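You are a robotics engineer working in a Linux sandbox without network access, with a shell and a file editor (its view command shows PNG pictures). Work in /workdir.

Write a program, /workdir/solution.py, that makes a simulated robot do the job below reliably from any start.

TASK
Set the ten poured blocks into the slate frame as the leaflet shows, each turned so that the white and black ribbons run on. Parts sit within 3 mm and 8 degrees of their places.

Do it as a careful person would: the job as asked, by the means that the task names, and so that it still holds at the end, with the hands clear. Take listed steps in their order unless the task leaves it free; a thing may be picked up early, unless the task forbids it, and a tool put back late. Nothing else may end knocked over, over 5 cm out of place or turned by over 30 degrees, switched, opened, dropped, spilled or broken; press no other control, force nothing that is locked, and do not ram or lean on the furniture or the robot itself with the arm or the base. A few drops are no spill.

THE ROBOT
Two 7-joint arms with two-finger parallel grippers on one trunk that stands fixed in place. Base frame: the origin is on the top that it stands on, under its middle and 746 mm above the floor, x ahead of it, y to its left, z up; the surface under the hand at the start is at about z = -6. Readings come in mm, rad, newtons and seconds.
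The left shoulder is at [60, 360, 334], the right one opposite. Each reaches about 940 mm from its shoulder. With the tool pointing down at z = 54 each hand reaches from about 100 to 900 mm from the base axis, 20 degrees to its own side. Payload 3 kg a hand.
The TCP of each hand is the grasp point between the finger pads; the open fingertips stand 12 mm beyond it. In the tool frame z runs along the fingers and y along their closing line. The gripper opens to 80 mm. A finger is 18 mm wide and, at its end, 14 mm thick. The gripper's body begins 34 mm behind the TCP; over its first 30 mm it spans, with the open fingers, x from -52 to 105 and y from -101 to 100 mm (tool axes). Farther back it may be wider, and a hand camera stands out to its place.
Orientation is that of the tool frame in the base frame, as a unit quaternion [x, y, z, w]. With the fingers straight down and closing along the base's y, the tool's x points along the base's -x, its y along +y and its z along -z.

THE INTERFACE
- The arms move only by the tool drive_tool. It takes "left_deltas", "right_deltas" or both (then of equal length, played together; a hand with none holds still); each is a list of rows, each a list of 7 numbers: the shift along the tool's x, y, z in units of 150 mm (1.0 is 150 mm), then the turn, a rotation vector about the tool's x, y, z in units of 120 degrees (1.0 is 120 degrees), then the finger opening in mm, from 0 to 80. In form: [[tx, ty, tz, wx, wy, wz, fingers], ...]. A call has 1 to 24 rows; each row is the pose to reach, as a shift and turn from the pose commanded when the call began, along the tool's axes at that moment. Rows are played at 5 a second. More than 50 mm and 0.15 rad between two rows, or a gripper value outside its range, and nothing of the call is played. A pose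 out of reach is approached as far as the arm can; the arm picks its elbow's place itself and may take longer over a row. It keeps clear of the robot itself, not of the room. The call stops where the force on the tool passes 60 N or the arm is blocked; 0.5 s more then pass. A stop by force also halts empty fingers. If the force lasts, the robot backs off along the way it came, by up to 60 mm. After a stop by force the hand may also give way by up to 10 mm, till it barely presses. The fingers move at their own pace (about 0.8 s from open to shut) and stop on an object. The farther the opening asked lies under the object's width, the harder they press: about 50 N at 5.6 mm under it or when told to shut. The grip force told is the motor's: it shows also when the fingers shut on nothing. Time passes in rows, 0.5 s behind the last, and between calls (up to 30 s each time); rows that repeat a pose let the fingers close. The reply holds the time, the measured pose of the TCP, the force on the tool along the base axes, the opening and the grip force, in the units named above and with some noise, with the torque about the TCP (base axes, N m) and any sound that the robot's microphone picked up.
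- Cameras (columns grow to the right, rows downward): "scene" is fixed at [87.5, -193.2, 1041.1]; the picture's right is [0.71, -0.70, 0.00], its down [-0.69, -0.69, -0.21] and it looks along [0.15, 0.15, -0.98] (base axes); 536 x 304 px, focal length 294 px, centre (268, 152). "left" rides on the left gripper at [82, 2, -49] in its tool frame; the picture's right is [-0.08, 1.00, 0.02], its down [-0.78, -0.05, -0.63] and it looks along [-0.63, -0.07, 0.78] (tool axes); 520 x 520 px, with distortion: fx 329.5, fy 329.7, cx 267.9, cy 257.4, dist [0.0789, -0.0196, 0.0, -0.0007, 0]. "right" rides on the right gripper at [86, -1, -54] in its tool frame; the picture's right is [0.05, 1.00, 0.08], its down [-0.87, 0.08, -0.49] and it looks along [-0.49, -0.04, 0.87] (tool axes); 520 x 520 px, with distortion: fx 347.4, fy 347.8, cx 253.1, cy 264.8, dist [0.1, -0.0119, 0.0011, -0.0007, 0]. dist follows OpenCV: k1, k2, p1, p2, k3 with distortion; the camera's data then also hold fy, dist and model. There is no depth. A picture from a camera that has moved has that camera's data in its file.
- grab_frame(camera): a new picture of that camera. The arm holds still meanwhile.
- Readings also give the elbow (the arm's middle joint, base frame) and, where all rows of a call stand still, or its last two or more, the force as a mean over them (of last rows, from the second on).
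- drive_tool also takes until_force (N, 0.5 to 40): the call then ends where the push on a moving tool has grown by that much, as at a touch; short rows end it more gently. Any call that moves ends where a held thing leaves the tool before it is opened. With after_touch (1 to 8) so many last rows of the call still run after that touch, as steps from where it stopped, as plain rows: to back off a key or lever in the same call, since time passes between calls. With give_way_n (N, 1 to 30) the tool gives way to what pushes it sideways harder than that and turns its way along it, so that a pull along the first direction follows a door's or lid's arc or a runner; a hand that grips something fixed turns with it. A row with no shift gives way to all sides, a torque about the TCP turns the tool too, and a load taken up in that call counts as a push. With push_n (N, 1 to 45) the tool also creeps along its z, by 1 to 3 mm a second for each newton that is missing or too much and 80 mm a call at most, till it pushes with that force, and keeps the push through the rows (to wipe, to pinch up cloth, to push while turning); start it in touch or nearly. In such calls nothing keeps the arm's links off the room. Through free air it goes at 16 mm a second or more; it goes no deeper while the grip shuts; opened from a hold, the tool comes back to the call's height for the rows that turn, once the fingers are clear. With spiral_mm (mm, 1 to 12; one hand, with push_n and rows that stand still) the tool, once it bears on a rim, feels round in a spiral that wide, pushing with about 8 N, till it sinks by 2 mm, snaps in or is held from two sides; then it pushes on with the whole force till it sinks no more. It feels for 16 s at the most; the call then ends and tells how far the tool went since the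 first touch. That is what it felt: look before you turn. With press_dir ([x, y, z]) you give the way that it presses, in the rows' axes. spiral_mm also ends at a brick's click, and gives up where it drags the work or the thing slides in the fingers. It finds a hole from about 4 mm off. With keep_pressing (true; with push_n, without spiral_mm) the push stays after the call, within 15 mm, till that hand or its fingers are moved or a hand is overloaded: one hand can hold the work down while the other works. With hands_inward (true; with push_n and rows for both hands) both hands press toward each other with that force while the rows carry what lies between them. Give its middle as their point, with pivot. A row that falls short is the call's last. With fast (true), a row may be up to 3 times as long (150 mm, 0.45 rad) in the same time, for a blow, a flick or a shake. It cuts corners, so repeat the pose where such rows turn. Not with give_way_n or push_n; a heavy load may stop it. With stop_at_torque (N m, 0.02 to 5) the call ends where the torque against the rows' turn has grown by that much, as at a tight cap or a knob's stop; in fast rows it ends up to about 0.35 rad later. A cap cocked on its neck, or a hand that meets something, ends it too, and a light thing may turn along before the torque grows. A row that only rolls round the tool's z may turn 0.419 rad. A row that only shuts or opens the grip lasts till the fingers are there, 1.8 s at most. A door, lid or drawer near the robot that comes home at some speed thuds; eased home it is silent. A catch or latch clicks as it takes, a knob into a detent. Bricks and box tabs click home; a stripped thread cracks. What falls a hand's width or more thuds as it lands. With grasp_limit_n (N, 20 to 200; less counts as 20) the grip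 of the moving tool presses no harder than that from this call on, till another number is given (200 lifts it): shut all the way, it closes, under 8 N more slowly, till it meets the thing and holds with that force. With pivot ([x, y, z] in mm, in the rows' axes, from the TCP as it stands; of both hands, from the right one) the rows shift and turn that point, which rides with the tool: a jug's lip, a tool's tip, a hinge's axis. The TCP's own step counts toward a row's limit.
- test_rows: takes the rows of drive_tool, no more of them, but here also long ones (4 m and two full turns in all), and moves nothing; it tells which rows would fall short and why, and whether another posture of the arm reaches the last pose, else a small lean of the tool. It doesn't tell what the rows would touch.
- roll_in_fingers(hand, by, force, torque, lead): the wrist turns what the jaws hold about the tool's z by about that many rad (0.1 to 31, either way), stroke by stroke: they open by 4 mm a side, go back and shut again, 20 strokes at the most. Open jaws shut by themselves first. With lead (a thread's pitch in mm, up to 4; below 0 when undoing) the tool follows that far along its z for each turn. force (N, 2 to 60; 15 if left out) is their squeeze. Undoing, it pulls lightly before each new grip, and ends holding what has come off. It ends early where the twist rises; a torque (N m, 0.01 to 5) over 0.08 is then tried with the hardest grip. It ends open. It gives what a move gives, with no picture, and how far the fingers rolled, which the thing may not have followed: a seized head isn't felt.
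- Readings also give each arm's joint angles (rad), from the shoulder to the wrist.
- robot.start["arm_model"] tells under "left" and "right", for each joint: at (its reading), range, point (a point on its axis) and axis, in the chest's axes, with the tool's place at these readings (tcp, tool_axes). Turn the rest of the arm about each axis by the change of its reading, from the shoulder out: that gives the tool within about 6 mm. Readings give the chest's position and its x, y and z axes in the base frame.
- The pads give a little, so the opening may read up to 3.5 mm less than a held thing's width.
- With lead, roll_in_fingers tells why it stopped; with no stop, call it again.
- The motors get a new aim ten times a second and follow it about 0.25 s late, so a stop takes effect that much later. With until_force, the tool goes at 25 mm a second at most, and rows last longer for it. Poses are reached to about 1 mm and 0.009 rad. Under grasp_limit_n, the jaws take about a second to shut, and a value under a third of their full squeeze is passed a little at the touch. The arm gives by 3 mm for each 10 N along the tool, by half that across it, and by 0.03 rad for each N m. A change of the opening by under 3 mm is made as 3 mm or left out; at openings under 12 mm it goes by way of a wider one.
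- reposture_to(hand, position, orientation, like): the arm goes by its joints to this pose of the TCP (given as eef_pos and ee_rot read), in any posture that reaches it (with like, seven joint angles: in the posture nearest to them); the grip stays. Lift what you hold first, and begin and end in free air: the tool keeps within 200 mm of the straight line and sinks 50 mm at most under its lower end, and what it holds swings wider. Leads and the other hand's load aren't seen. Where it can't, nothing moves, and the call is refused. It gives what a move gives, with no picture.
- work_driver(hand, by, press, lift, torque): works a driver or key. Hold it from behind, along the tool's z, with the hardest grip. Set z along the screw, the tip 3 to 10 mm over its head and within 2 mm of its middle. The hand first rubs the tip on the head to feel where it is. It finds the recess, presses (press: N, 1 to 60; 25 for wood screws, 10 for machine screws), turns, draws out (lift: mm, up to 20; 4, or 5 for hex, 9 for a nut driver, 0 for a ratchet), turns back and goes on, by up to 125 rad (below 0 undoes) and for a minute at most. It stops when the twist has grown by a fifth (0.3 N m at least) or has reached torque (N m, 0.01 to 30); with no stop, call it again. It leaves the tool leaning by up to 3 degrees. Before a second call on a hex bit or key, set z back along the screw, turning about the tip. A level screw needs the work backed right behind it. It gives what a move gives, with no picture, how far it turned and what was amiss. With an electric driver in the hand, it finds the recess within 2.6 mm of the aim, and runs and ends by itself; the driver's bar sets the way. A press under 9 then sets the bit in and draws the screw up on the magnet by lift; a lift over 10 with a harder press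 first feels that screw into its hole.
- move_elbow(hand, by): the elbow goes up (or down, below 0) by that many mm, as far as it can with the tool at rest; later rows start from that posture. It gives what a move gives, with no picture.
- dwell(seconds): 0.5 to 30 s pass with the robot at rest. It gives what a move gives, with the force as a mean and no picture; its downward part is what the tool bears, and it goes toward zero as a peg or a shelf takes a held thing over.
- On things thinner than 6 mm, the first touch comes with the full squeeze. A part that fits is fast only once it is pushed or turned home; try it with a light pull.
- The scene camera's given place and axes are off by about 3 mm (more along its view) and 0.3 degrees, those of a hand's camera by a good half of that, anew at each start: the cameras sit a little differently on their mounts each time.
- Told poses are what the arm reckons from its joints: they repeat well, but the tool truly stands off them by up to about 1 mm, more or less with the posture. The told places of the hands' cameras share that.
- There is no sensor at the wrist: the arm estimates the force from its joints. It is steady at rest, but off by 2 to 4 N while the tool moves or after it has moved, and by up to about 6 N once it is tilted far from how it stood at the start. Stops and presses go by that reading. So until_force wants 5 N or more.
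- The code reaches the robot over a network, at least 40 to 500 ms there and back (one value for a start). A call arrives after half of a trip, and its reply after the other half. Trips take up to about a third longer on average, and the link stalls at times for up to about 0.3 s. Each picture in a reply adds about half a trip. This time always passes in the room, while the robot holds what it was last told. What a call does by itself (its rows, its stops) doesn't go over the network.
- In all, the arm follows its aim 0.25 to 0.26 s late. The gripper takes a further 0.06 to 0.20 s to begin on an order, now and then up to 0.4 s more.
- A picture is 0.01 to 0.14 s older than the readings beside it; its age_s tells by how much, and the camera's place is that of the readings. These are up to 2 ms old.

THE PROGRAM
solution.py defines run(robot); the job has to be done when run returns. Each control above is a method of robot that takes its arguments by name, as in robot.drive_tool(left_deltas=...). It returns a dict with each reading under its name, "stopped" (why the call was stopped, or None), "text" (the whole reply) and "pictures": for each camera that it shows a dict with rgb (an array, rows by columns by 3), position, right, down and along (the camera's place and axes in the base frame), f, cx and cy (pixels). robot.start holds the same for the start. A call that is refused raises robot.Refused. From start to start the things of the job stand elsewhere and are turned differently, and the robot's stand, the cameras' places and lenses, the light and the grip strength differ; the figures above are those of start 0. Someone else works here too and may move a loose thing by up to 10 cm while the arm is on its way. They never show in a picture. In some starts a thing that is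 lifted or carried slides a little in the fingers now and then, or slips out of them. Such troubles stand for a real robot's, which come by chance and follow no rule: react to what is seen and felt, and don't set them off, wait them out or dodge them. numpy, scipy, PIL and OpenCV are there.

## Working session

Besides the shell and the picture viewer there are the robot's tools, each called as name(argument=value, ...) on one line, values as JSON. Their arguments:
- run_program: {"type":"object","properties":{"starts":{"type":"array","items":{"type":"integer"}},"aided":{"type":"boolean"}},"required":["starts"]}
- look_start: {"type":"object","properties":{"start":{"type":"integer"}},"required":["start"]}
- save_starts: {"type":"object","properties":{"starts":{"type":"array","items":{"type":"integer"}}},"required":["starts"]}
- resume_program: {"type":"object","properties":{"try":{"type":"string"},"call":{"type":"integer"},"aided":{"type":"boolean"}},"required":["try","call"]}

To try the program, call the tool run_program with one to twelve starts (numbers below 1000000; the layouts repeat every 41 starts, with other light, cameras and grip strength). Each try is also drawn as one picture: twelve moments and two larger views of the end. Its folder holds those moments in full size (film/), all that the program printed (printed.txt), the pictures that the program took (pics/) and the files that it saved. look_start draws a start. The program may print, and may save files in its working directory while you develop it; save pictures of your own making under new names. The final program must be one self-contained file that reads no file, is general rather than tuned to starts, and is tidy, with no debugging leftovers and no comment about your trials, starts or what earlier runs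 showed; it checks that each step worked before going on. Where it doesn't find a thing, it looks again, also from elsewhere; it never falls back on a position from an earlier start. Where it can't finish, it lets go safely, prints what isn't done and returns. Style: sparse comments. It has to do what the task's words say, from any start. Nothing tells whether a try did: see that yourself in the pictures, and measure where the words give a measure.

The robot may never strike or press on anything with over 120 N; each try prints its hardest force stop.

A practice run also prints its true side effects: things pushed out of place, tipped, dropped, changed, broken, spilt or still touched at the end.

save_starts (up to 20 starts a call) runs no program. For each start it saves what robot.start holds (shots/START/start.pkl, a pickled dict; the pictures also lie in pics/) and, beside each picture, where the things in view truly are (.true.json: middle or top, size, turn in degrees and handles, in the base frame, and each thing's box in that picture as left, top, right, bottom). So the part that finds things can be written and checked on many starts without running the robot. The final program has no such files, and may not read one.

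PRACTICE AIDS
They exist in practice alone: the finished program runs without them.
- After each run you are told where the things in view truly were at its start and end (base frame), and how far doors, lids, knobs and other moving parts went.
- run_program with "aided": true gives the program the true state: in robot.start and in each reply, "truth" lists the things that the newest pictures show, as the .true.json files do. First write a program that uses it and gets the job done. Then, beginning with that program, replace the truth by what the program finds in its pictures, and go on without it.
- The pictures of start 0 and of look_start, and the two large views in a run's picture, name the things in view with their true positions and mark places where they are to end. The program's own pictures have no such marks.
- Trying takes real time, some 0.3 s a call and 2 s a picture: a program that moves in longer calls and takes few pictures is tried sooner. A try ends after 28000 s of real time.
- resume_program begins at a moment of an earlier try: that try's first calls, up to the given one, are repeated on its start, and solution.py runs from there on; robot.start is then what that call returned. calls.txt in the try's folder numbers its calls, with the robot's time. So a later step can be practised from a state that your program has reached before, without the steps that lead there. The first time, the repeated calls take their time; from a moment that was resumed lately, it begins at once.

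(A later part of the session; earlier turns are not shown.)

```bash
cd /workdir; cat src/d_job.py; cat dev/spy.py
```

```text
# ---------------------------------------------------------------- the job

PARKED = [-0.48, 0, 2.02, 0, 2.04, 0.07]  # all joints but the first
FIRST_LOOKS = (((330, 260, 500, -0.25, 0.3), (300, -110, 500, 0.25, 0.3)),
               ((330, 360, 500, 0.45, 0.3), (330, -200, 500, -0.3, 0.3)),
               ((400, 260, 480, -0.8, 0.1), (400, -150, 480, 0.7, 0.1)))
SEARCH_TARGETS = ((150, -170), (150, 170), (300, 0), (600, 400), (400, -300), (300, 520), (550, 0), (220, -480))


class Setback(Exception):
    """A step did not work out; the scene has to be looked at again."""


class Transfer:
    """A plan to fetch a block and carry it to a place."""

    def __init__(self, cost, hand, grip, opening, slanted, fetch, carry, place):
        self.cost, self.hand, self.grip, self.opening = cost, hand, grip, opening
        self.slanted, self.fetch, self.carry, self.place = slanted, fetch, carry, place


class Mover:
    """Drives the arms. One arm works at a time while the other is parked."""

    def __init__(self, robot, scene):
        self.robot, self.state, self.scene = robot, robot.start, scene
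        self.arms = {hand: Arm(hand, robot.start) for hand in HANDS}
        self.planner = Planner(scene, self.arms)
        self.opening = dict.fromkeys(HANDS, 80.0)

    def joints(self, hand):
        return np.array(self.state[hand + "_joint angles"])

    def rotation(self, hand):
        return Rotation.from_quat(self.state[hand + "_ee_rot"])

    def pose(self, hand):
        return pose_of(self.state[hand + "_eef_pos"], self.rotation(hand).as_matrix())

    def grips_block(self, hand):
        return abs(self.state[hand + "_opening"] + 1 - self.scene.unit) < 3.5 and self.state[hand + "_finger_force"] > 5

    def rows(self, hand, poses):
        back = self.rotation(hand).inv()
        shifts = back.apply(poses[:, :3] - self.pose(hand)[:3]) / 150
        turns = (back * Rotation.from_matrix(tool_axes(poses))).as_rotvec()
        for i in range(1, len(turns)):
            if np.linalg.norm(turns[i] - turns[i - 1]) > np.pi:  # past a half turn, go on the same way round
                turns[i] *= 1 - 2 * np.pi / np.linalg.norm(turns[i])
        turns /= np.radians(120)
        return {hand + "_deltas": np.column_stack([shifts, turns, np.full(len(poses), self.opening[hand])]).tolist()}

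    def between(self, hand, waypoints, pace):
        """Poses from here through the waypoints, pace times a full row apart."""
        last, poses = self.pose(hand), []
        last[3] = waypoints[0][3] - wrap(waypoints[0][3] - last[3])
        for pose in waypoints:
            count = max(1, int(np.ceil(row_count(last, pose) / pace)))
            poses.extend(np.linspace(last, pose, count + 1)[1:])
            last = pose
        return np.array(poses)

    def is_at(self, hand, pose, tolerance=4):
        miss = self.pose(hand) - pose
        return np.linalg.norm(miss[:3]) < tolerance and abs(wrap(miss[3:])).max() < tolerance / 160

    def drive(self, hand, waypoints, pace=1.0, **options):
        """Returns whether the last waypoint was reached without a stop."""
        poses = self.between(hand, waypoints, pace)
        for chunk in np.array_split(poses, np.ceil(len(poses) / 22)):
            self.state = self.robot.drive_tool(**self.rows(hand, chunk), **options)
            if not self.state["stopped"] and not self.is_at(hand, chunk[-1]):
                self.state = self.robot.dwell(seconds=0.5)
                if not self.is_at(hand, chunk[-1]) and self.is_at(hand, chunk[-1], 20):
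                    self.state = self.robot.drive_tool(**self.rows(hand, self.between(hand, chunk[-1:], 0.1)), **options)
            if self.state["stopped"] or not self.is_at(hand, chunk[-1]):
                return False
        return True

    def move(self, hand, waypoints, pace=1.0):
        if not self.drive(hand, waypoints, pace):
            raise Setback(f"the {hand} hand fell short: {self.state['stopped'] or 'out of reach'}")

    def set_fingers(self, hand, opening):
        self.opening[hand] = float(opening)
        self.state = self.robot.drive_tool(**{hand + "_deltas": [[0.0] * 6 + [self.opening[hand]]] * 2})

    def allowed(self, hand, waypoints):
        poses = self.between(hand, waypoints, 8)
        return len(poses) <= 24 and "short" not in self.robot.test_rows(**self.rows(hand, poses))["text"]

    def find_route(self, hand, goals, loaded=False):
        """The best route to any of the goals (hover, last) that the robot agrees to, and that goal's index."""
        trips = [(self.joints(hand), self.pose(hand), *goal) for goal in goals]
        for detours in (3, 40 // len(goals) + 8):
            found = self.planner.routes(hand, trips, self.joints(other(hand)), loaded, detours)
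            ranked = sorted(((route, i) for i, routes in enumerate(found) for route in routes[:6]), key=lambda r: r[0].cost)
            for route, i in ranked[:10]:
                if self.allowed(hand, route.waypoints):
                    return route, i
        return None, None

    def go(self, hand, goals):
        """Goes to the handiest of the poses; returns whether any could be reached."""
        route, _ = self.find_route(hand, [(goal, goal) for goal in goals])
        if route:
            self.move(hand, route.waypoints[:-1])
        return route is not None

    def swing(self, hand, goal):
        """Goes to a posture by the joints, if that way is clear; returns whether it got there."""
        start = self.joints(hand)
        if not self.planner.swing_is_clear(hand, start, goal, self.joints(other(hand))):
            return False
        steps = np.linspace(start, goal, int(np.abs(goal - start).max() / 1.6) + 2)[1:]
        for joints, position, axes in zip(steps, *self.arms[hand].forward(steps)[:2]):
            try:
                self.state = self.robot.reposture_to(hand=hand, position=position.tolist(), like=joints.tolist(),
                                                     orientation=Rotation.from_matrix(axes).as_quat().tolist())
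            except self.robot.Refused:
                return False
            if self.state["stopped"]:
                raise Setback(f"the {hand} arm was stopped: {self.state['stopped']}")
        return True

    def park(self, hand):
        arm = self.arms[hand]
        postures = [np.r_[outward * np.sign(arm.base[1]), PARKED] for outward in (0.35, 0, -0.4, -0.8, -1.1)]
        postures = [joints for joints in postures if self.planner.is_roomy(hand, joints)]
        if any(np.abs(self.joints(hand) - joints).max() < 0.25 for joints in postures[:1]):
            return
        for joints in postures:
            if self.swing(hand, joints):
                return
            position = arm.forward(joints[None])[0][0]
            if self.go(hand, [np.r_[position, joints[0], 0.45]]):
                self.swing(hand, joints)
                return
        raise Setback(f"the {hand} arm finds no way to park")


class Job:
    def __init__(self, robot):
        self.scene = Scene()
        self.mover = Mover(robot, self.scene)
        self.planner = self.mover.planner
        self.eyes = Eyes(robot, self.scene)
        self.load = None
        self.on_table = []         # points known to lie on the table's top
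        self.attempt = None        # block, hand and side of the grip in work
        self.failures = Counter()  # by attempt

    # ---- looking

    def look(self, hand):
        return self.eyes.take(hand, self.mover.state)

    def look_at(self, hand, target, distance, yaws, leans):
        """A list with one picture of the target, or with none if the hand can't get there."""
        poses = np.array([[0, 0, 0, yaw, lean] for yaw in yaws for lean in leans], float)
        poses[:, :3] = target - tool_axes(poses) @ self.eyes.focus(hand, distance)
        self.mover.park(other(hand))
        self.mover.opening[hand] = 80.0
        return [self.look(hand)] if self.mover.go(hand, poses) else []

    def hands_by_reach(self, point):
        return sorted(HANDS, key=lambda hand: abs(np.linalg.norm(point[:2] - self.mover.arms[hand].base) - 480))

    def bearing(self, hand, point):
        x, y = point[:2] - self.mover.arms[hand].base
        return np.arctan2(y, x)

    def look_down(self, point, distance, side=0.0):
        target = np.append(point[:2], self.scene.table + 20)
        for spins, hand in product(((0, -0.4, 0.4), (-1.2, 1.2, -2.2, 2.2)), self.hands_by_reach(target)):
            views = self.look_at(hand, target, distance, self.bearing(hand, target) + side + np.array(spins), (0.3, 0.55))
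            if views:
                return views
        return []

    def overview(self):
        for hand in HANDS:
            self.mover.park(hand)
        return [self.look(hand) for hand in HANDS]

    def find_leaflet(self):
        mover, views = self.mover, []
        for hand in HANDS:
            mover.move(hand, [raised(mover.pose(hand), max(0, 430 - mover.pose(hand)[2]))])
        for left, right in FIRST_LOOKS:
            stations = {"left": np.array(left), "right": np.array(right)}
            for hand in sorted(HANDS, key=lambda hand: abs(mover.pose(hand)[1] - stations[hand][1])):
                mover.go(hand, [stations[hand]])
            views += [self.look(hand) for hand in HANDS]
            if self.eyes.find_leaflet(views):
                return views
        raise Setback("the leaflet was not found")

    def read_leaflet(self):
        scene = self.scene
        panel, yaw = on_leaflet(np.zeros((1, 2)), scene.leaflet, scene.table)[0], scene.leaflet[2] + np.pi / 2
        for (distance, side), hand in product(((230, 0), (280, 0.3), (280, -0.3)), self.hands_by_reach(panel)):
            for view in self.look_at(hand, panel, distance, yaw + side + np.array([0, -0.15, 0.15]), (-0.3, -0.1)):
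                if self.eyes.read_leaflet(view):
                    return
        scene.leaflet = None
        raise Setback("the leaflet could not be read")

    def find_frame(self, views):
        targets = iter(SEARCH_TARGETS)
        while not self.eyes.find_frame(views):
            target = next(targets, None)
            if target is None:
                raise Setback("the frame was not found")
            views += self.look_down(np.array(target), 480)

    def calibrate(self, views):
        """Looks at the frame from several sides, for its size and place and for the cameras' true mounts."""
        centre = self.scene.frame_box()[0]
        for hand in HANDS:
            for yaws, leans in (((-1.5, -1.2), (0.3, 0.1)), ((0, -0.3, 0.3), (0.6, 0.75)), ((1.5, 1.2), (0.3, 0.1)),
                                ((0.3, 0, 0.6), (-0.15, 0))):
                views += self.look_at(hand, centre, 260, self.bearing(hand, centre) + np.array(yaws), leans)
        if not self.eyes.calibrate(views):
            raise Setback("the frame could not be measured")

    def find_blocks(self, views, hints=()):
        """Looks closer at hints, then all over the table, for as long as a block is missing."""
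        hints, visited, sweep = [*hints, *self.eyes.find_blocks(views)[1]], [], list(SEARCH_TARGETS)
        while len(self.scene.blocks) < 10 and sweep:
            hints = [hint for hint in hints if all(np.linalg.norm(hint[:2] - spot[:2]) > 40 for spot in visited)]
            if hints and len(visited) < 2 + (len(SEARCH_TARGETS) - len(sweep)) // 2:
                visited.append(hints[0])
                for side in (0, 1.3):
                    missing = 10 - len(self.scene.blocks)
                    hints += self.eyes.find_blocks(self.look_down(hints[0], 240, side), len(self.on_table) > 0)[1]
                    if 10 - len(self.scene.blocks) < missing:
                        break
            else:
                hints = self.eyes.find_blocks(self.look_down(np.array(sweep.pop(0)), 430))[1] + hints

    def get_bearings(self):
        scene = self.scene
        views = self.find_leaflet() if scene.leaflet is None else []
        views += self.overview()
        self.find_frame(views)
        self.calibrate(views)
        self.read_leaflet()
        self.find_blocks(views)
        x, y, yaw, width = scene.leaflet
        self.on_table = [[0, 0], scene.frame[:2], *(place[:2] for place in scene.blocks.values()),
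                         *([x, y] + side * width * turn(yaw)[:2, 0] for side in (-0.5, 0.5))]

    # ---- planning

    def openings(self, k, grip, place):
        """The widest finger opening and the kind of approach that leave room round a block."""
        pose = raised(grip.pose(self.scene, k, place), 1)
        for spare in (14, 9, 5):
            opening = self.scene.unit + spare
            if self.planner.hand_gap(pose, opening, k) < 1.5:
                continue
            for slanted in ((False, True) if abs(grip.lean) > 0.25 else (False,)):
                way = np.linspace(pose, grip.hover(self.scene, k, place, slanted), 5)[1:]
                if all(self.planner.hand_gap(step, opening, k) > 1.5 for step in way):
                    return opening, slanted
        return None

    def can_let_go(self, k, grip, place):
        return self.planner.hand_gap(raised(grip.pose(self.scene, k, place), 2), self.scene.unit + 6, k) > 0

    def transfers(self, k, grips, places, detours):
        """Ways to take block k to one of the places, cheapest first."""
        scene, mover, options = self.scene, self.mover, []
        source = scene.blocks[k]
        usable = [(grip, *room) for grip in grips if (room := self.openings(k, grip, source))]
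        for hand in HANDS:
            start, idle = (mover.joints(hand), mover.pose(hand)), mover.joints(other(hand))
            trips = [(*start, grip.hover(scene, k, source, slanted), grip.pose(scene, k, source)) for grip, _, slanted in usable]
            picks = [(routes[0], *use) for routes, use in zip(self.planner.routes(hand, trips, idle, False, detours), usable) if routes]
            picks = sorted(picks, key=lambda pick: pick[0].cost)[:max(2, 16 // len(places))]
            pairs = [(pick, place) for pick in picks for place in places if self.can_let_go(k, pick[1], place)]
            trips = [(fetch.joints, fetch.waypoints[2], grip.hover(scene, k, place, False), grip.pose(scene, k, place))
                     for (fetch, grip, _, _), place in pairs]
            for routes, ((fetch, grip, opening, slanted), place) in zip(self.planner.routes(hand, trips, idle, True, detours), pairs):
                if routes:
                    cost = fetch.cost + routes[0].cost + 60 * abs(grip.lean) + abs(grip.shift) + 2 * (scene.unit + 14 - opening)
                    cost += 30 * self.failures[k, hand, grip.side]
                    options.append(Transfer(cost, hand, grip, opening, slanted, fetch, routes[0], place))
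        return sorted(options, key=lambda option: option.cost)

    def direct(self, k):
        options = []
        for leans, detours in (((0,), 3), ((0, 0.15, -0.15, 0.3), 10)):
            grips = [Grip(side, lean, 0, False) for side in range(4) for lean in leans]
< truncated lines 298-337 >
...ption.carry.waypoints]):
                return option
        return None

    # ---- handling

    def pick(self, k, option):
        """Returns False, with empty hands, if the block lies so differently that it needs a new plan."""
        scene, mover, hand, grip = self.scene, self.mover, option.hand, option.grip
        expected = scene.blocks[k]
        mover.opening[hand] = option.opening
        mover.move(hand, option.fetch.waypoints[:-1])
        if not self.eyes.locate_block(self.look(hand), k):
            scene.forget(k)
            self.find_blocks([], [expected])
            return False
        source = scene.blocks[k]
        if scene.is_in_seat(k, source):
            self.confirm(k, hand)
            return False
        pose, hover = grip.pose(scene, k, source), grip.hover(scene, k, source, option.slanted)
        if not is_near(source, expected, 10, 0.15) or self.planner.hand_gap(raised(pose, 1), option.opening, k) < 0:
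            return False
        mover.move(hand, [hover, pose + (hover - pose) * 18 / (hover[2] - pose[2])], 0.6)
        if mover.drive(hand, [pose], 0.09, until_force=9):
            mover.set_fingers(hand, 0)
        if not mover.grips_block(hand):
            mover.set_fingers(hand, min(80, max(option.opening, mover.state[hand + "_opening"] + 4)))
            mover.drive(hand, [hover], 0.5)
            raise Setback(f"block {k} was not caught")
        self.load = Load(scene, hand, k, grip, mover.pose(hand))
        mover.move(hand, [raised(pose, 4), hover], 0.5)
        return True

    def carry(self, place):
        scene, mover, load = self.scene, self.mover, self.load
        goal = load.grip.hover(scene, load.k, place, False), load.grip.pose(scene, load.k, place)
        route, _ = mover.find_route(load.hand, [goal], loaded=True)
        if route is None:
            raise Setback(f"there is no way to carry block {load.k}")
        mover.move(load.hand, route.waypoints[:-1])

    def look_at_load(self):
        view = self.look(self.load.hand)
        if not self.mover.grips_block(self.load.hand) or not self.eyes.locate_load(view, self.load):
            raise Setback(f"block {self.load.k} is not in the fingers as it should be")
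        return view

    def let_go(self, place):
        mover, load, self.load = self.mover, self.load, None
        self.scene.blocks[load.k] = place
        mover.set_fingers(load.hand, self.scene.unit + 7)
        mover.move(load.hand, [raised(mover.pose(load.hand), 55)], 0.6)

    def lower(self, place):
        """Lowers the load till it rests, and lets it go."""
        mover, hand = self.mover, self.load.hand
        pose = self.load.pose(self.scene, place)
        mover.move(hand, [np.r_[pose[:2], mover.pose(hand)[2], pose[3:]]], 0.6)
        mover.drive(hand, [raised(pose, -5)], 0.09, until_force=6)
        self.let_go(place)

    def set_down(self, place):
        self.carry(place)
        self.look_at_load()
        self.lower(place)

    def aim(self):
        """The tool's pose that seats the load, from the load and the frame as they show side by side."""
        mover, load = self.mover, self.load
        views = [self.look_at_load()]
        if not (self.eyes.shows_frame_well(views[0]) and self.eyes.track_frame(views)):
            low = mover.pose(load.hand)
            mover.drive(load.hand, [raised(low, 60)], 0.6)
            views.append(self.look_at_load())
            if not self.eyes.track_frame(views):
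                raise Setback("the frame is not where it was")
            mover.move(load.hand, [low], 0.6)
        return load.pose(self.scene, self.scene.seat(load.k))

    def press_home(self, hand, seated):
        """Pushes on gently for as long as the block sinks; returns how far it stays above its seat."""
        mover = self.mover
        for _ in range(3):
            before = mover.pose(hand)[2]
            mover.drive(hand, [raised(seated, -3)], 0.045, until_force=6)
            if mover.pose(hand)[2] - seated[2] < 1.5 or before - mover.pose(hand)[2] < 0.7:
                break
        return mover.pose(hand)[2] - seated[2]

    def insert(self, place):
        scene, mover, hand, k = self.scene, self.mover, self.load.hand, self.load.k
        self.carry(place)
        depth, height = (RIM - FLOOR) * scene.unit, mover.pose(hand)[2]
        for nudge in ((0, 0), (0.9, 0), (-0.9, 0), (0, 0.9), (0, -0.9)):
            seated = self.aim()
            seated[:2] += turn(seated[3])[:2, :2] @ nudge
            over = np.r_[seated[:2], height, seated[3:]]
            mover.move(hand, [over, raised(seated, depth + 7)], 0.5)
            for gap in (4.5, 3):
                mover.move(hand, [raised(seated, depth + gap)], 0.5)
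            if self.press_home(hand, seated) < depth / 2 and mover.grips_block(hand):
                self.let_go(scene.seat(k))
                self.confirm(k, hand)
                return
            mover.move(hand, [over], 0.5)
        raise Setback(f"block {k} does not go in")

    def confirm(self, k, hand):
        """Counts a block as seated once it is seen so, from where the hand is or from a side."""
        scene, eyes = self.scene, self.eyes
        for side in (None, 0.0, 1.4):
            for view in [self.look(hand)] if side is None else self.look_down(scene.seat(k), 190, side):
                if k in scene.blocks and eyes.locate_block(view, k):
                    eyes.track_frame([view])
                    if scene.is_in_seat(k, scene.blocks[k]):
                        scene.seated.add(k)
                        scene.blocks[k] = scene.seat(k)
                        return
        raise Setback(f"block {k} does not sit right")

    def advance(self, waiting):
        """Does one transfer for one of the waiting blocks."""
        scene = self.scene
        for hand in HANDS:
            self.mover.park(hand)
        known = [k for k in waiting if k in scene.blocks]
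        for k in sorted(known, key=lambda k: scene.blocks[k][2] < scene.table + 5):
            for options, put in ((self.direct, self.insert), (self.relays, self.set_down)):
                option = self.agreed(options(k))
                if option:
                    self.attempt = k, option.hand, option.grip.side
                    if self.pick(k, option):
                        put(option.place)
                    self.attempt = None
                    return
        raise Setback(f"none of the blocks {waiting} can be found and reached")

    def inspect(self):
        """Looks over the finished picture; blocks that are out of their pockets count as loose again."""
        scene, unseen = self.scene, set(range(10))
        for side in (0.0, 1.4, -1.4):
            views = self.look_down(scene.frame, 270, side)
            if views and not self.eyes.track_frame(views):
                self.find_frame(views + self.overview())
            for k, place in self.eyes.find_blocks(views, True)[0].items():
                unseen.discard(k)
                if not is_near(place, scene.seat(k), 12, 0.3):
                    scene.seated.discard(k)
                    scene.blocks[k] = place
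            if not unseen:
                break
        for k in unseen:
            scene.seated.discard(k)
        for hand in HANDS:
            self.mover.park(hand)

    def free_hands(self):
        """Puts back what is held and lifts the hands. Returns where a block was lost, if one was."""
        scene, mover, load, lost = self.scene, self.mover, self.load, []
        if load:
            mover.set_fingers(load.hand, 0)
            here = mover.pose(load.hand)
            if mover.grips_block(load.hand):
                try:
                    mover.drive(load.hand, [raised(here, max(0, scene.table + 80 - here[2]))], 0.5)
                    self.carry(load.source)
                    self.eyes.locate_load(self.look(load.hand), load)
                    self.lower(load.source)
                except Setback:
                    here = mover.pose(load.hand)
                    if self.load and mover.grips_block(load.hand):
                        self.lower(np.r_[here[:2], scene.table, here[3] - load.grip.side * np.pi / 2])
            if self.load:
                self.load, lost = None, [here]
                scene.forget(load.k)
        for hand in HANDS:
            if mover.pose(hand)[2] < scene.table + 70:
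                mover.drive(hand, [raised(mover.pose(hand), 55)], 0.6)
        return lost

    def recover(self):
        self.failures[self.attempt] += 1
        lost = self.free_hands()
        if self.on_table:
            views = self.overview()
            if not self.eyes.track_frame(views):
                self.find_frame(views)
            self.find_blocks(views, lost)

    def waiting(self):
        """The blocks of the leaflet's first unfinished step."""
        return next((left for step in STEPS if (left := [k for k in step if k not in self.scene.seated])), [])

    def work(self):
        if not self.on_table:
            self.get_bearings()
        for _ in range(30):
            if self.waiting():
                self.advance(self.waiting())
            if not self.waiting():
                self.inspect()
            if not self.waiting():
                return
        raise Setback("the work does not get on")

    def run(self):
        troubles = Setback, self.mover.robot.Refused
        for setbacks in range(15):
            try:
                if setbacks:
                    self.recover()
                self.work()
                print("All ten blocks sit in the frame as the leaflet shows.")
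                return
            except troubles as trouble:
                print("Setback:", trouble)
        with suppress(*troubles):
            self.free_hands()
            for hand in HANDS:
                self.mover.park(hand)
        print("Not done: these blocks are not set:", ", ".join(NAMES[k] for k in range(10) if k not in self.scene.seated))


def run(robot):
    Job(robot).run()


# ---- dev only
import pickle, sys, time, traceback
np.set_printoptions(suppress=True, precision=2, linewidth=220)
LOG = []
SPY = dict(n=0, truth={}, job=None, support=[], last=None)
def log(*a):
    with open('log.txt', 'a') as f: print('%6.1f' % SPY['job'].mover.state['t'], *a, file=f)
def brief(x):
    if isinstance(x, (float, np.floating)): return '%.2f' % x
    if isinstance(x, View): return 'v%d' % x.n
    if isinstance(x, Transfer): return f'T({x.cost:.0f} {x.hand} {list(vars(x.grip).values())} {x.opening:.0f} {x.slanted})'
    if isinstance(x, Load): return f'L({x.k} {x.centre} {Rotation.from_matrix(x.axes @ turn(-x.grip.side*np.pi/2).T @ tool_axes(np.array([0,0,0,0,x.grip.lean]))).as_rotvec()*57.3})'
    if isinstance(x, (list, tuple)): return '[' + ' '.join(map(brief, x)) + ']'
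    if isinstance(x, dict): return '{' + ' '.join(f'{k}:{brief(v)}' for k, v in x.items()) + '}'
    return str(x)
def spy(cls, name, extra=None, args=True, result=True):
    f = getattr(cls, name)
    def g(self, *a, **kw):
        n = len(SPY['support'])
        try: r = f(self, *a, **kw)
        except Setback as e:
            if not hasattr(e, 'told'): e.told = 1; log('!!', name, e, '|', SPY['job'].mover.state.get('text', '')[:700].replace('\n', ' ; '))
            raise
        log(name, brief(a) if args else '', '->', brief(r) if result else '', 'S' + brief(SPY['support'][n:][-8:]) if cls is Eyes else '', extra(self, *a) if extra else '')
        return r
    setattr(cls, name, g)
_fit = fit_edges
def fit_edges(*a, **kw):
    r = _fit(*a, **kw); SPY['support'].append(float(r[1])); return r
def _take(self, hand, state):
    r = self.robot.grab_frame(camera=hand); p = r['pictures'][hand]
    v = View(p, hand, state, self.mounts[hand]); v.n = SPY['n']; SPY['n'] += 1
    SPY['truth'].update({t['name']: t for t in r.get('truth', [])})
    J = SPY['job']
    pickle.dump(dict(hand=hand, picture=p, state={k: x for k, x in state.items() if k not in ('pictures', 'text', 'truth')}, truth=dict(SPY['truth']),
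                     by=[sys._getframe(i).f_code.co_name for i in (2, 3)], k=J.attempt and J.attempt[0], scene={k: copy(x) for k, x in vars(self.scene).items()},
                     mounts={h: m.copy() for h, m in self.mounts.items()}, certainty=self.certainty.copy(),
                     load=J.load and {**vars(J.load), 'grip': vars(J.load.grip)}), open('v%03d.pkl' % v.n, 'wb'))
    return v
Eyes.take = _take
def berr(k):
    t, S = SPY['truth'].get(NAMES[k] + ' block'), SPY['job'].scene
    if not t or k not in S.blocks: return ''
    return 'err%s tilt%s' % (np.r_[S.block_box(k)[0] - t['centre'], 57.3 * wrap(S.blocks[k][3] - np.radians(t['yaw']))], t['tilt'])
def ferr(*a):
    t, S = SPY['truth'].get('slate frame'), SPY['job'].scene
    if S.frame is None: return ''
    return '%s' % np.r_[S.frame[:2], S.frame[2] * 57.3, S.table, S.unit] + ('' if not t else ' err%s' % np.r_[S.frame[:2] - t['centre'][:2], 57.3 * wrap(S.frame[2] - np.radians(t['yaw']))])
spy(Eyes, 'find_leaflet', lambda e, *a: e.scene.leaflet); spy(Eyes, 'read_leaflet'); spy(Eyes, 'find_frame', ferr); spy(Eyes, 'track_frame', ferr)
spy(Eyes, 'calibrate', lambda e, *a: ferr() + str([m * [1, 1, 1, 1e3, 1e3, 1e3] for m in e.mounts.values()]))
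spy(Eyes, 'find_blocks', lambda e, *a: str(e.certainty) + ' missing ' + str([k for k in range(10) if k not in e.scene.blocks]), result=False)
spy(Eyes, 'locate_block', lambda e, v, k: str(e.scene.blocks.get(k)) + berr(k)); spy(Eyes, 'locate_load', lambda e, v, l: berr(l.k))
spy(Job, 'agreed', args=False); spy(Job, 'pick'); spy(Job, 'confirm'); spy(Job, 'inspect', lambda j: j.scene.seated); spy(Job, 'free_hands'); spy(Job, 'lower'); spy(Job, 'work'); spy(Job, 'recover')
spy(Job, 'press_home', lambda j, h, s: str(j.mover.pose(h) - s) + str(j.mover.state[h + '_contact_force']))
_is_at = Mover.is_at
def is_at(self, hand, pose, tolerance=4):
    r = _is_at(self, hand, pose, tolerance)
    if not r and tolerance == 4 and sys._getframe(1).f_lineno != SPY['last']:
        m = self.pose(hand) - pose; m[3:] = wrap(m[3:]) * 57.3
        log('miss', hand, sys._getframe(2).f_code.co_name, sys._getframe(3).f_code.co_name, pose, m, self.joints(hand), self.state[hand + '_contact_force'])
    return r
Mover.is_at = is_at
_drive = Mover.drive
def drive(self, hand, *a, **kw):
    r = _drive(self, hand, *a, **kw)
    f = np.linalg.norm(self.state[hand + '_contact_force'])
    if f > 10 or (self.state['stopped'] and sys._getframe(1).f_code.co_name not in ('press_home', 'lower')):
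        log('force', hand, sys._getframe(1).f_code.co_name, sys._getframe(2).f_code.co_name, self.state['stopped'], self.pose(hand), self.state[hand + '_contact_force'], self.joints(hand))
    return r
Mover.drive = drive
def run(robot):
    SPY['job'] = J = Job(robot); t0 = time.process_time()
    try: J.run()
    finally: print('t %.0f cpu %.0f pics %d' % (J.mover.state['t'], time.process_time() - t0, SPY['n']))
```

```bash
cd /workdir; sed -n 212,265p src/d_job.py; cat src/c1_core.py
```

```text
        targets = iter(SEARCH_TARGETS)
        while not self.eyes.find_frame(views):
            target = next(targets, None)
            if target is None:
                raise Setback("the frame was not found")
            views += self.look_down(np.array(target), 480)

    def calibrate(self, views):
        """Looks at the frame from several sides, for its size and place and for the cameras' true mounts."""
        centre = self.scene.frame_box()[0]
        for hand in HANDS:
            for yaws, leans in (((-1.5, -1.2), (0.3, 0.1)), ((0, -0.3, 0.3), (0.6, 0.75)), ((1.5, 1.2), (0.3, 0.1)),
                                ((0.3, 0, 0.6), (-0.15, 0))):
                views += self.look_at(hand, centre, 260, self.bearing(hand, centre) + np.array(yaws), leans)
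        if not self.eyes.calibrate(views):
            raise Setback("the frame could not be measured")

    def find_blocks(self, views, hints=()):
        """Looks closer at hints, then all over the table, for as long as a block is missing."""
        hints, visited, sweep = [*hints, *self.eyes.find_blocks(views)[1]], [], list(SEARCH_TARGETS)
        while len(self.scene.blocks) < 10 and sweep:
            hints = [hint for hint in hints if all(np.linalg.norm(hint[:2] - spot[:2]) > 40 for spot in visited)]
            if hints and len(visited) < 2 + (len(SEARCH_TARGETS) - len(sweep)) // 2:
                visited.append(hints[0])
                for side in (0, 1.3):
                    missing = 10 - len(self.scene.blocks)
                    hints += self.eyes.find_blocks(self.look_down(hints[0], 240, side), len(self.on_table) > 0)[1]
                    if 10 - len(self.scene.blocks) < missing:
                        break
            else:
                hints = self.eyes.find_blocks(self.look_down(np.array(sweep.pop(0)), 430))[1] + hints

    def get_bearings(self):
        scene = self.scene
        views = self.find_leaflet() if scene.leaflet is None else []
        views += self.overview()
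        self.find_frame(views)
        self.calibrate(views)
        self.read_leaflet()
        self.find_blocks(views)
        x, y, yaw, width = scene.leaflet
        self.on_table = [[0, 0], scene.frame[:2], *(place[:2] for place in scene.blocks.values()),
                         *([x, y] + side * width * turn(yaw)[:2, 0] for side in (-0.5, 0.5))]

    # ---- planning

    def openings(self, k, grip, place):
        """The widest finger opening and the kind of approach that leave room round a block."""
        pose = raised(grip.pose(self.scene, k, place), 1)
        for spare in (14, 9, 5):
            opening = self.scene.unit + spare
            if self.planner.hand_gap(pose, opening, k) < 1.5:
                continue
            for slanted in ((False, True) if abs(grip.lean) > 0.25 else (False,)):


# ---------------------------------------------------------------- pictures and edges

# A finger as a chain of convex parts in the tool's axes, with y counted outward from its pad.
FINGER_LEVELS = [[[x, y, z] for x in (-wide, wide) for y in (inner, outer)]
                 for z, wide, inner, outer in ((13, 11, -2, 16), (-11, 12, -2, 22), (-26, 14, 10, 36), (-40, 16, 10, 44))]
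FINGER_PARTS = np.array([lower + upper for lower, upper in zip(FINGER_LEVELS, FINGER_LEVELS[1:])], float)


def corners(half):
    return np.array([[-1, -1], [1, -1], [1, 1], [-1, 1]]) * half


def ring(centre, half, z):
    """The four sides of a level rectangle."""
    points = np.column_stack([centre + corners(half), np.full(4, z)])
    return np.stack([points, np.roll(points, -1, 0)], 1)


def pieces(edges, length):
    """Cuts edges into pieces of about that length, leaving out their very ends."""
    cut = []
    for start, end in edges:
        size = np.linalg.norm(end - start)
        points = start + np.linspace(0.03, size - 0.03, max(1, round(size / length)) + 1)[:, None] * (end - start) / size
        cut.extend(zip(points[:-1], points[1:]))
    return np.array(cut)


def halves(edges):
    middles = edges.mean(1)
    return np.concatenate([np.stack([edges[:, 0], middles], 1), np.stack([middles, edges[:, 1]], 1)])


def behind_box(points, eye, centre, half, axes):
    """Which points a box hides from the eye."""
    start = (eye - centre) @ axes
    bounds = (np.stack([-half, half]) - start) / ((points - eye) @ axes + 1e-9)[..., None, :]
    enter, leave = bounds.min(-2).max(-1), bounds.max(-2).min(-1)
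    return (enter < leave) & (enter < 1) & (leave > 0)


def remap(image, pixels, border=cv2.BORDER_REPLICATE):
    count = pixels.size // 2
    table = np.resize(pixels.astype(np.float32), (count // 500 + 1, 500, 2))
    values = cv2.remap(image, table, None, cv2.INTER_LINEAR, borderMode=border)
    return values.reshape(-1, *image.shape[2:])[:count].reshape(pixels.shape[:-1] + image.shape[2:])


class View:
    """A picture of a hand's camera. Its mount holds the shift and turn that correct the camera's told place."""

    def __init__(self, picture, hand, state, mount):
        self.hand, self.mount = hand, mount
        self.rgb = picture["rgb"].astype(np.float32)
        self.log = cv2.GaussianBlur(np.log(self.rgb + 15), None, 0.7)
        self.eye = np.array(picture["position"], float)
        self.axes = np.array([picture[name] for name in ("right", "down", "along")], float)
        self.focal = np.array([picture["f"], picture.get("fy", picture["f"])])
        self.middle = np.array([picture["cx"], picture["cy"]])
        self.distortion = picture.get("dist", np.zeros(5))
        self.tcp = np.array(state[hand + "_eef_pos"])
        self.tool = Rotation.from_quat(state[hand + "_ee_rot"]).as_matrix()
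        self.free = np.ones(self.rgb.shape[:2], np.uint8)
        for side, part in product((-1, 1), FINGER_PARTS):
            outline = (part + [0, state[hand + "_opening"] / 2, 0]) * [1, side, 1]
            pixels = self.project(outline @ self.tool.T + self.tcp)
            cv2.fillConvexPoly(self.free, cv2.convexHull(np.int32(pixels)), 0)

    def unmasked(self):
        view = copy(self)
        view.free = np.ones_like(self.free)
        return view

    def project(self, points, mount=None):
        mount = self.mount if mount is None else mount
        local = (points - self.eye) @ self.axes.T
        local = local + np.cross(mount[3:], local) + mount[:3]
        x, y = np.moveaxis(np.clip(local[..., :2] / np.maximum(local[..., 2:], 1e-3), -1.6, 1.6), -1, 0)
        k1, k2, p1, p2, k3 = self.distortion
        square = np.minimum(x * x + y * y, 2)
        radial = 1 + square * (k1 + square * (k2 + square * k3))
        bent = [x * radial + 2 * p1 * x * y + p2 * (square + 2 * x * x), y * radial + p1 * (square + 2 * y * y) + 2 * p2 * x * y]
        return np.stack(bent, -1) * self.focal + self.middle

    def shows(self, pixels):
        return remap(self.free, pixels, cv2.BORDER_CONSTANT) > 0

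    def flatten(self, origin, across, down, columns, rows):
        """The picture on a grid in a plane, and where it is valid."""
        grid = origin + np.arange(columns)[:, None] * across + np.arange(rows)[:, None, None] * down
        pixels = self.project(grid)
        valid = self.shows(pixels)
        steps = np.linalg.norm(np.diff(pixels, axis=1), axis=-1)[valid[:, 1:]]
        blur = 0.4 * np.median(steps) if steps.size else 0
        return remap(cv2.GaussianBlur(self.rgb, None, blur) if blur > 0.5 else self.rgb, pixels), valid

    def edge_peaks(self, ends, reach):
        """Offsets and weights of the straight colour steps that run alongside each piece."""
        along = ends[:, 1] - ends[:, 0]
        normals = along[:, ::-1] * [1, -1] / np.linalg.norm(along, axis=1)[:, None]
        offsets = np.arange(-reach - 2, reach + 3)
        points = ends[:, :1] + np.linspace(0, 1, 9)[:, None] * along[:, None]
        pixels = points[:, :, None] + offsets[:, None] * normals[:, None, None]
        colours = remap(self.log, pixels)
        slopes = (colours[:, :, 2:] - colours[:, :, :-2]) / 2
        strength = np.linalg.norm(slopes.mean(1), axis=-1)
        scatter = np.linalg.norm(slopes.std(1), axis=-1)
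        before, here, after = strength[:, :-2], strength[:, 1:-1], strength[:, 2:]
        peak = (here > before) & (here >= after) & self.shows(pixels).all(1)[:, 2:-2]
        shift = np.clip((after - before) / (2 * (2 * here - before - after) + 1e-9), -0.5, 0.5)
        weights = peak * here ** 2 / (here ** 2 + 2 * scatter[:, 1:-1] ** 2 + 0.015 ** 2)
        return normals, offsets[2:-2] + shift, weights


def fit_edges(views, outline, guess, spread, tries=0, reach=5):
    """Fits a model to the edges in the views.

    outline(parameters) gives the ends of the model's visible pieces in each view. With tries, so many
    parameter sets within the spread round the guess are rated first. Returns the parameters and the
    share of the pieces that lie on an edge.
    """
    best = np.zeros(len(guess))
    for reach, tries, widths in ((reach, tries, (2.5, 1.8, 1.2, 1.0)), (4, 0, (1.2, 1.0, 0.8, 0.8))):
        ends = outline(guess + best * spread)
        found = [view.edge_peaks(part, reach) for view, part in zip(views, ends) if len(part)]
        if not found:
            return guess, 0.0
        normals, offsets, weights = (np.concatenate(part) for part in zip(*found))
        strongest = np.argsort(-weights, 1)[:, :max(3, reach // 2)]
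        offsets, weights = np.take_along_axis(offsets, strongest, 1), np.take_along_axis(weights, strongest, 1)
        middles = np.concatenate(ends).mean(1)
        moved = [np.concatenate(outline(guess + (best + step) * spread)).mean(1) for step in 0.01 * np.eye(len(guess))]
        slopes = ((np.array(moved) - middles) * normals).sum(-1) / 0.01
        offsets = offsets + (best @ slopes)[:, None]

        def votes(trials, width):
            misses = offsets - (trials @ slopes)[..., None]
            return misses, weights * np.exp(-0.5 * (misses / width) ** 2)

        trials = best[None]
        if tries:
            trials = np.random.default_rng(0).normal(0, 1, (tries, len(guess))) * np.linspace(0, 1.2, tries)[:, None] ** 0.5
            scores = np.concatenate([votes(part, 2.5)[1].max(-1).sum(-1) for part in np.array_split(trials, tries // 200 + 1)])
            trials = trials[np.argsort(0.2 * (trials ** 2).sum(1) - scores)[:40]]
        for width in widths:
            misses, vote = votes(trials, width)
            chosen = vote.argmax(-1)[..., None]
            miss, vote = np.take_along_axis(misses, chosen, -1)[..., 0], np.take_along_axis(vote, chosen, -1)[..., 0]
            weighted = slopes * vote[:, None] / 0.7 ** 2
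            trials = trials + np.linalg.solve(weighted @ slopes.T + np.eye(len(guess)), weighted @ miss[..., None] - trials[..., None])[..., 0]
        support = votes(trials, 1.0)[1].max(-1)
        winner = np.argmax(support.sum(1) - 0.2 * (trials ** 2).sum(1))
        best = trials[winner]
    return guess + best * spread, support[winner].mean()
```

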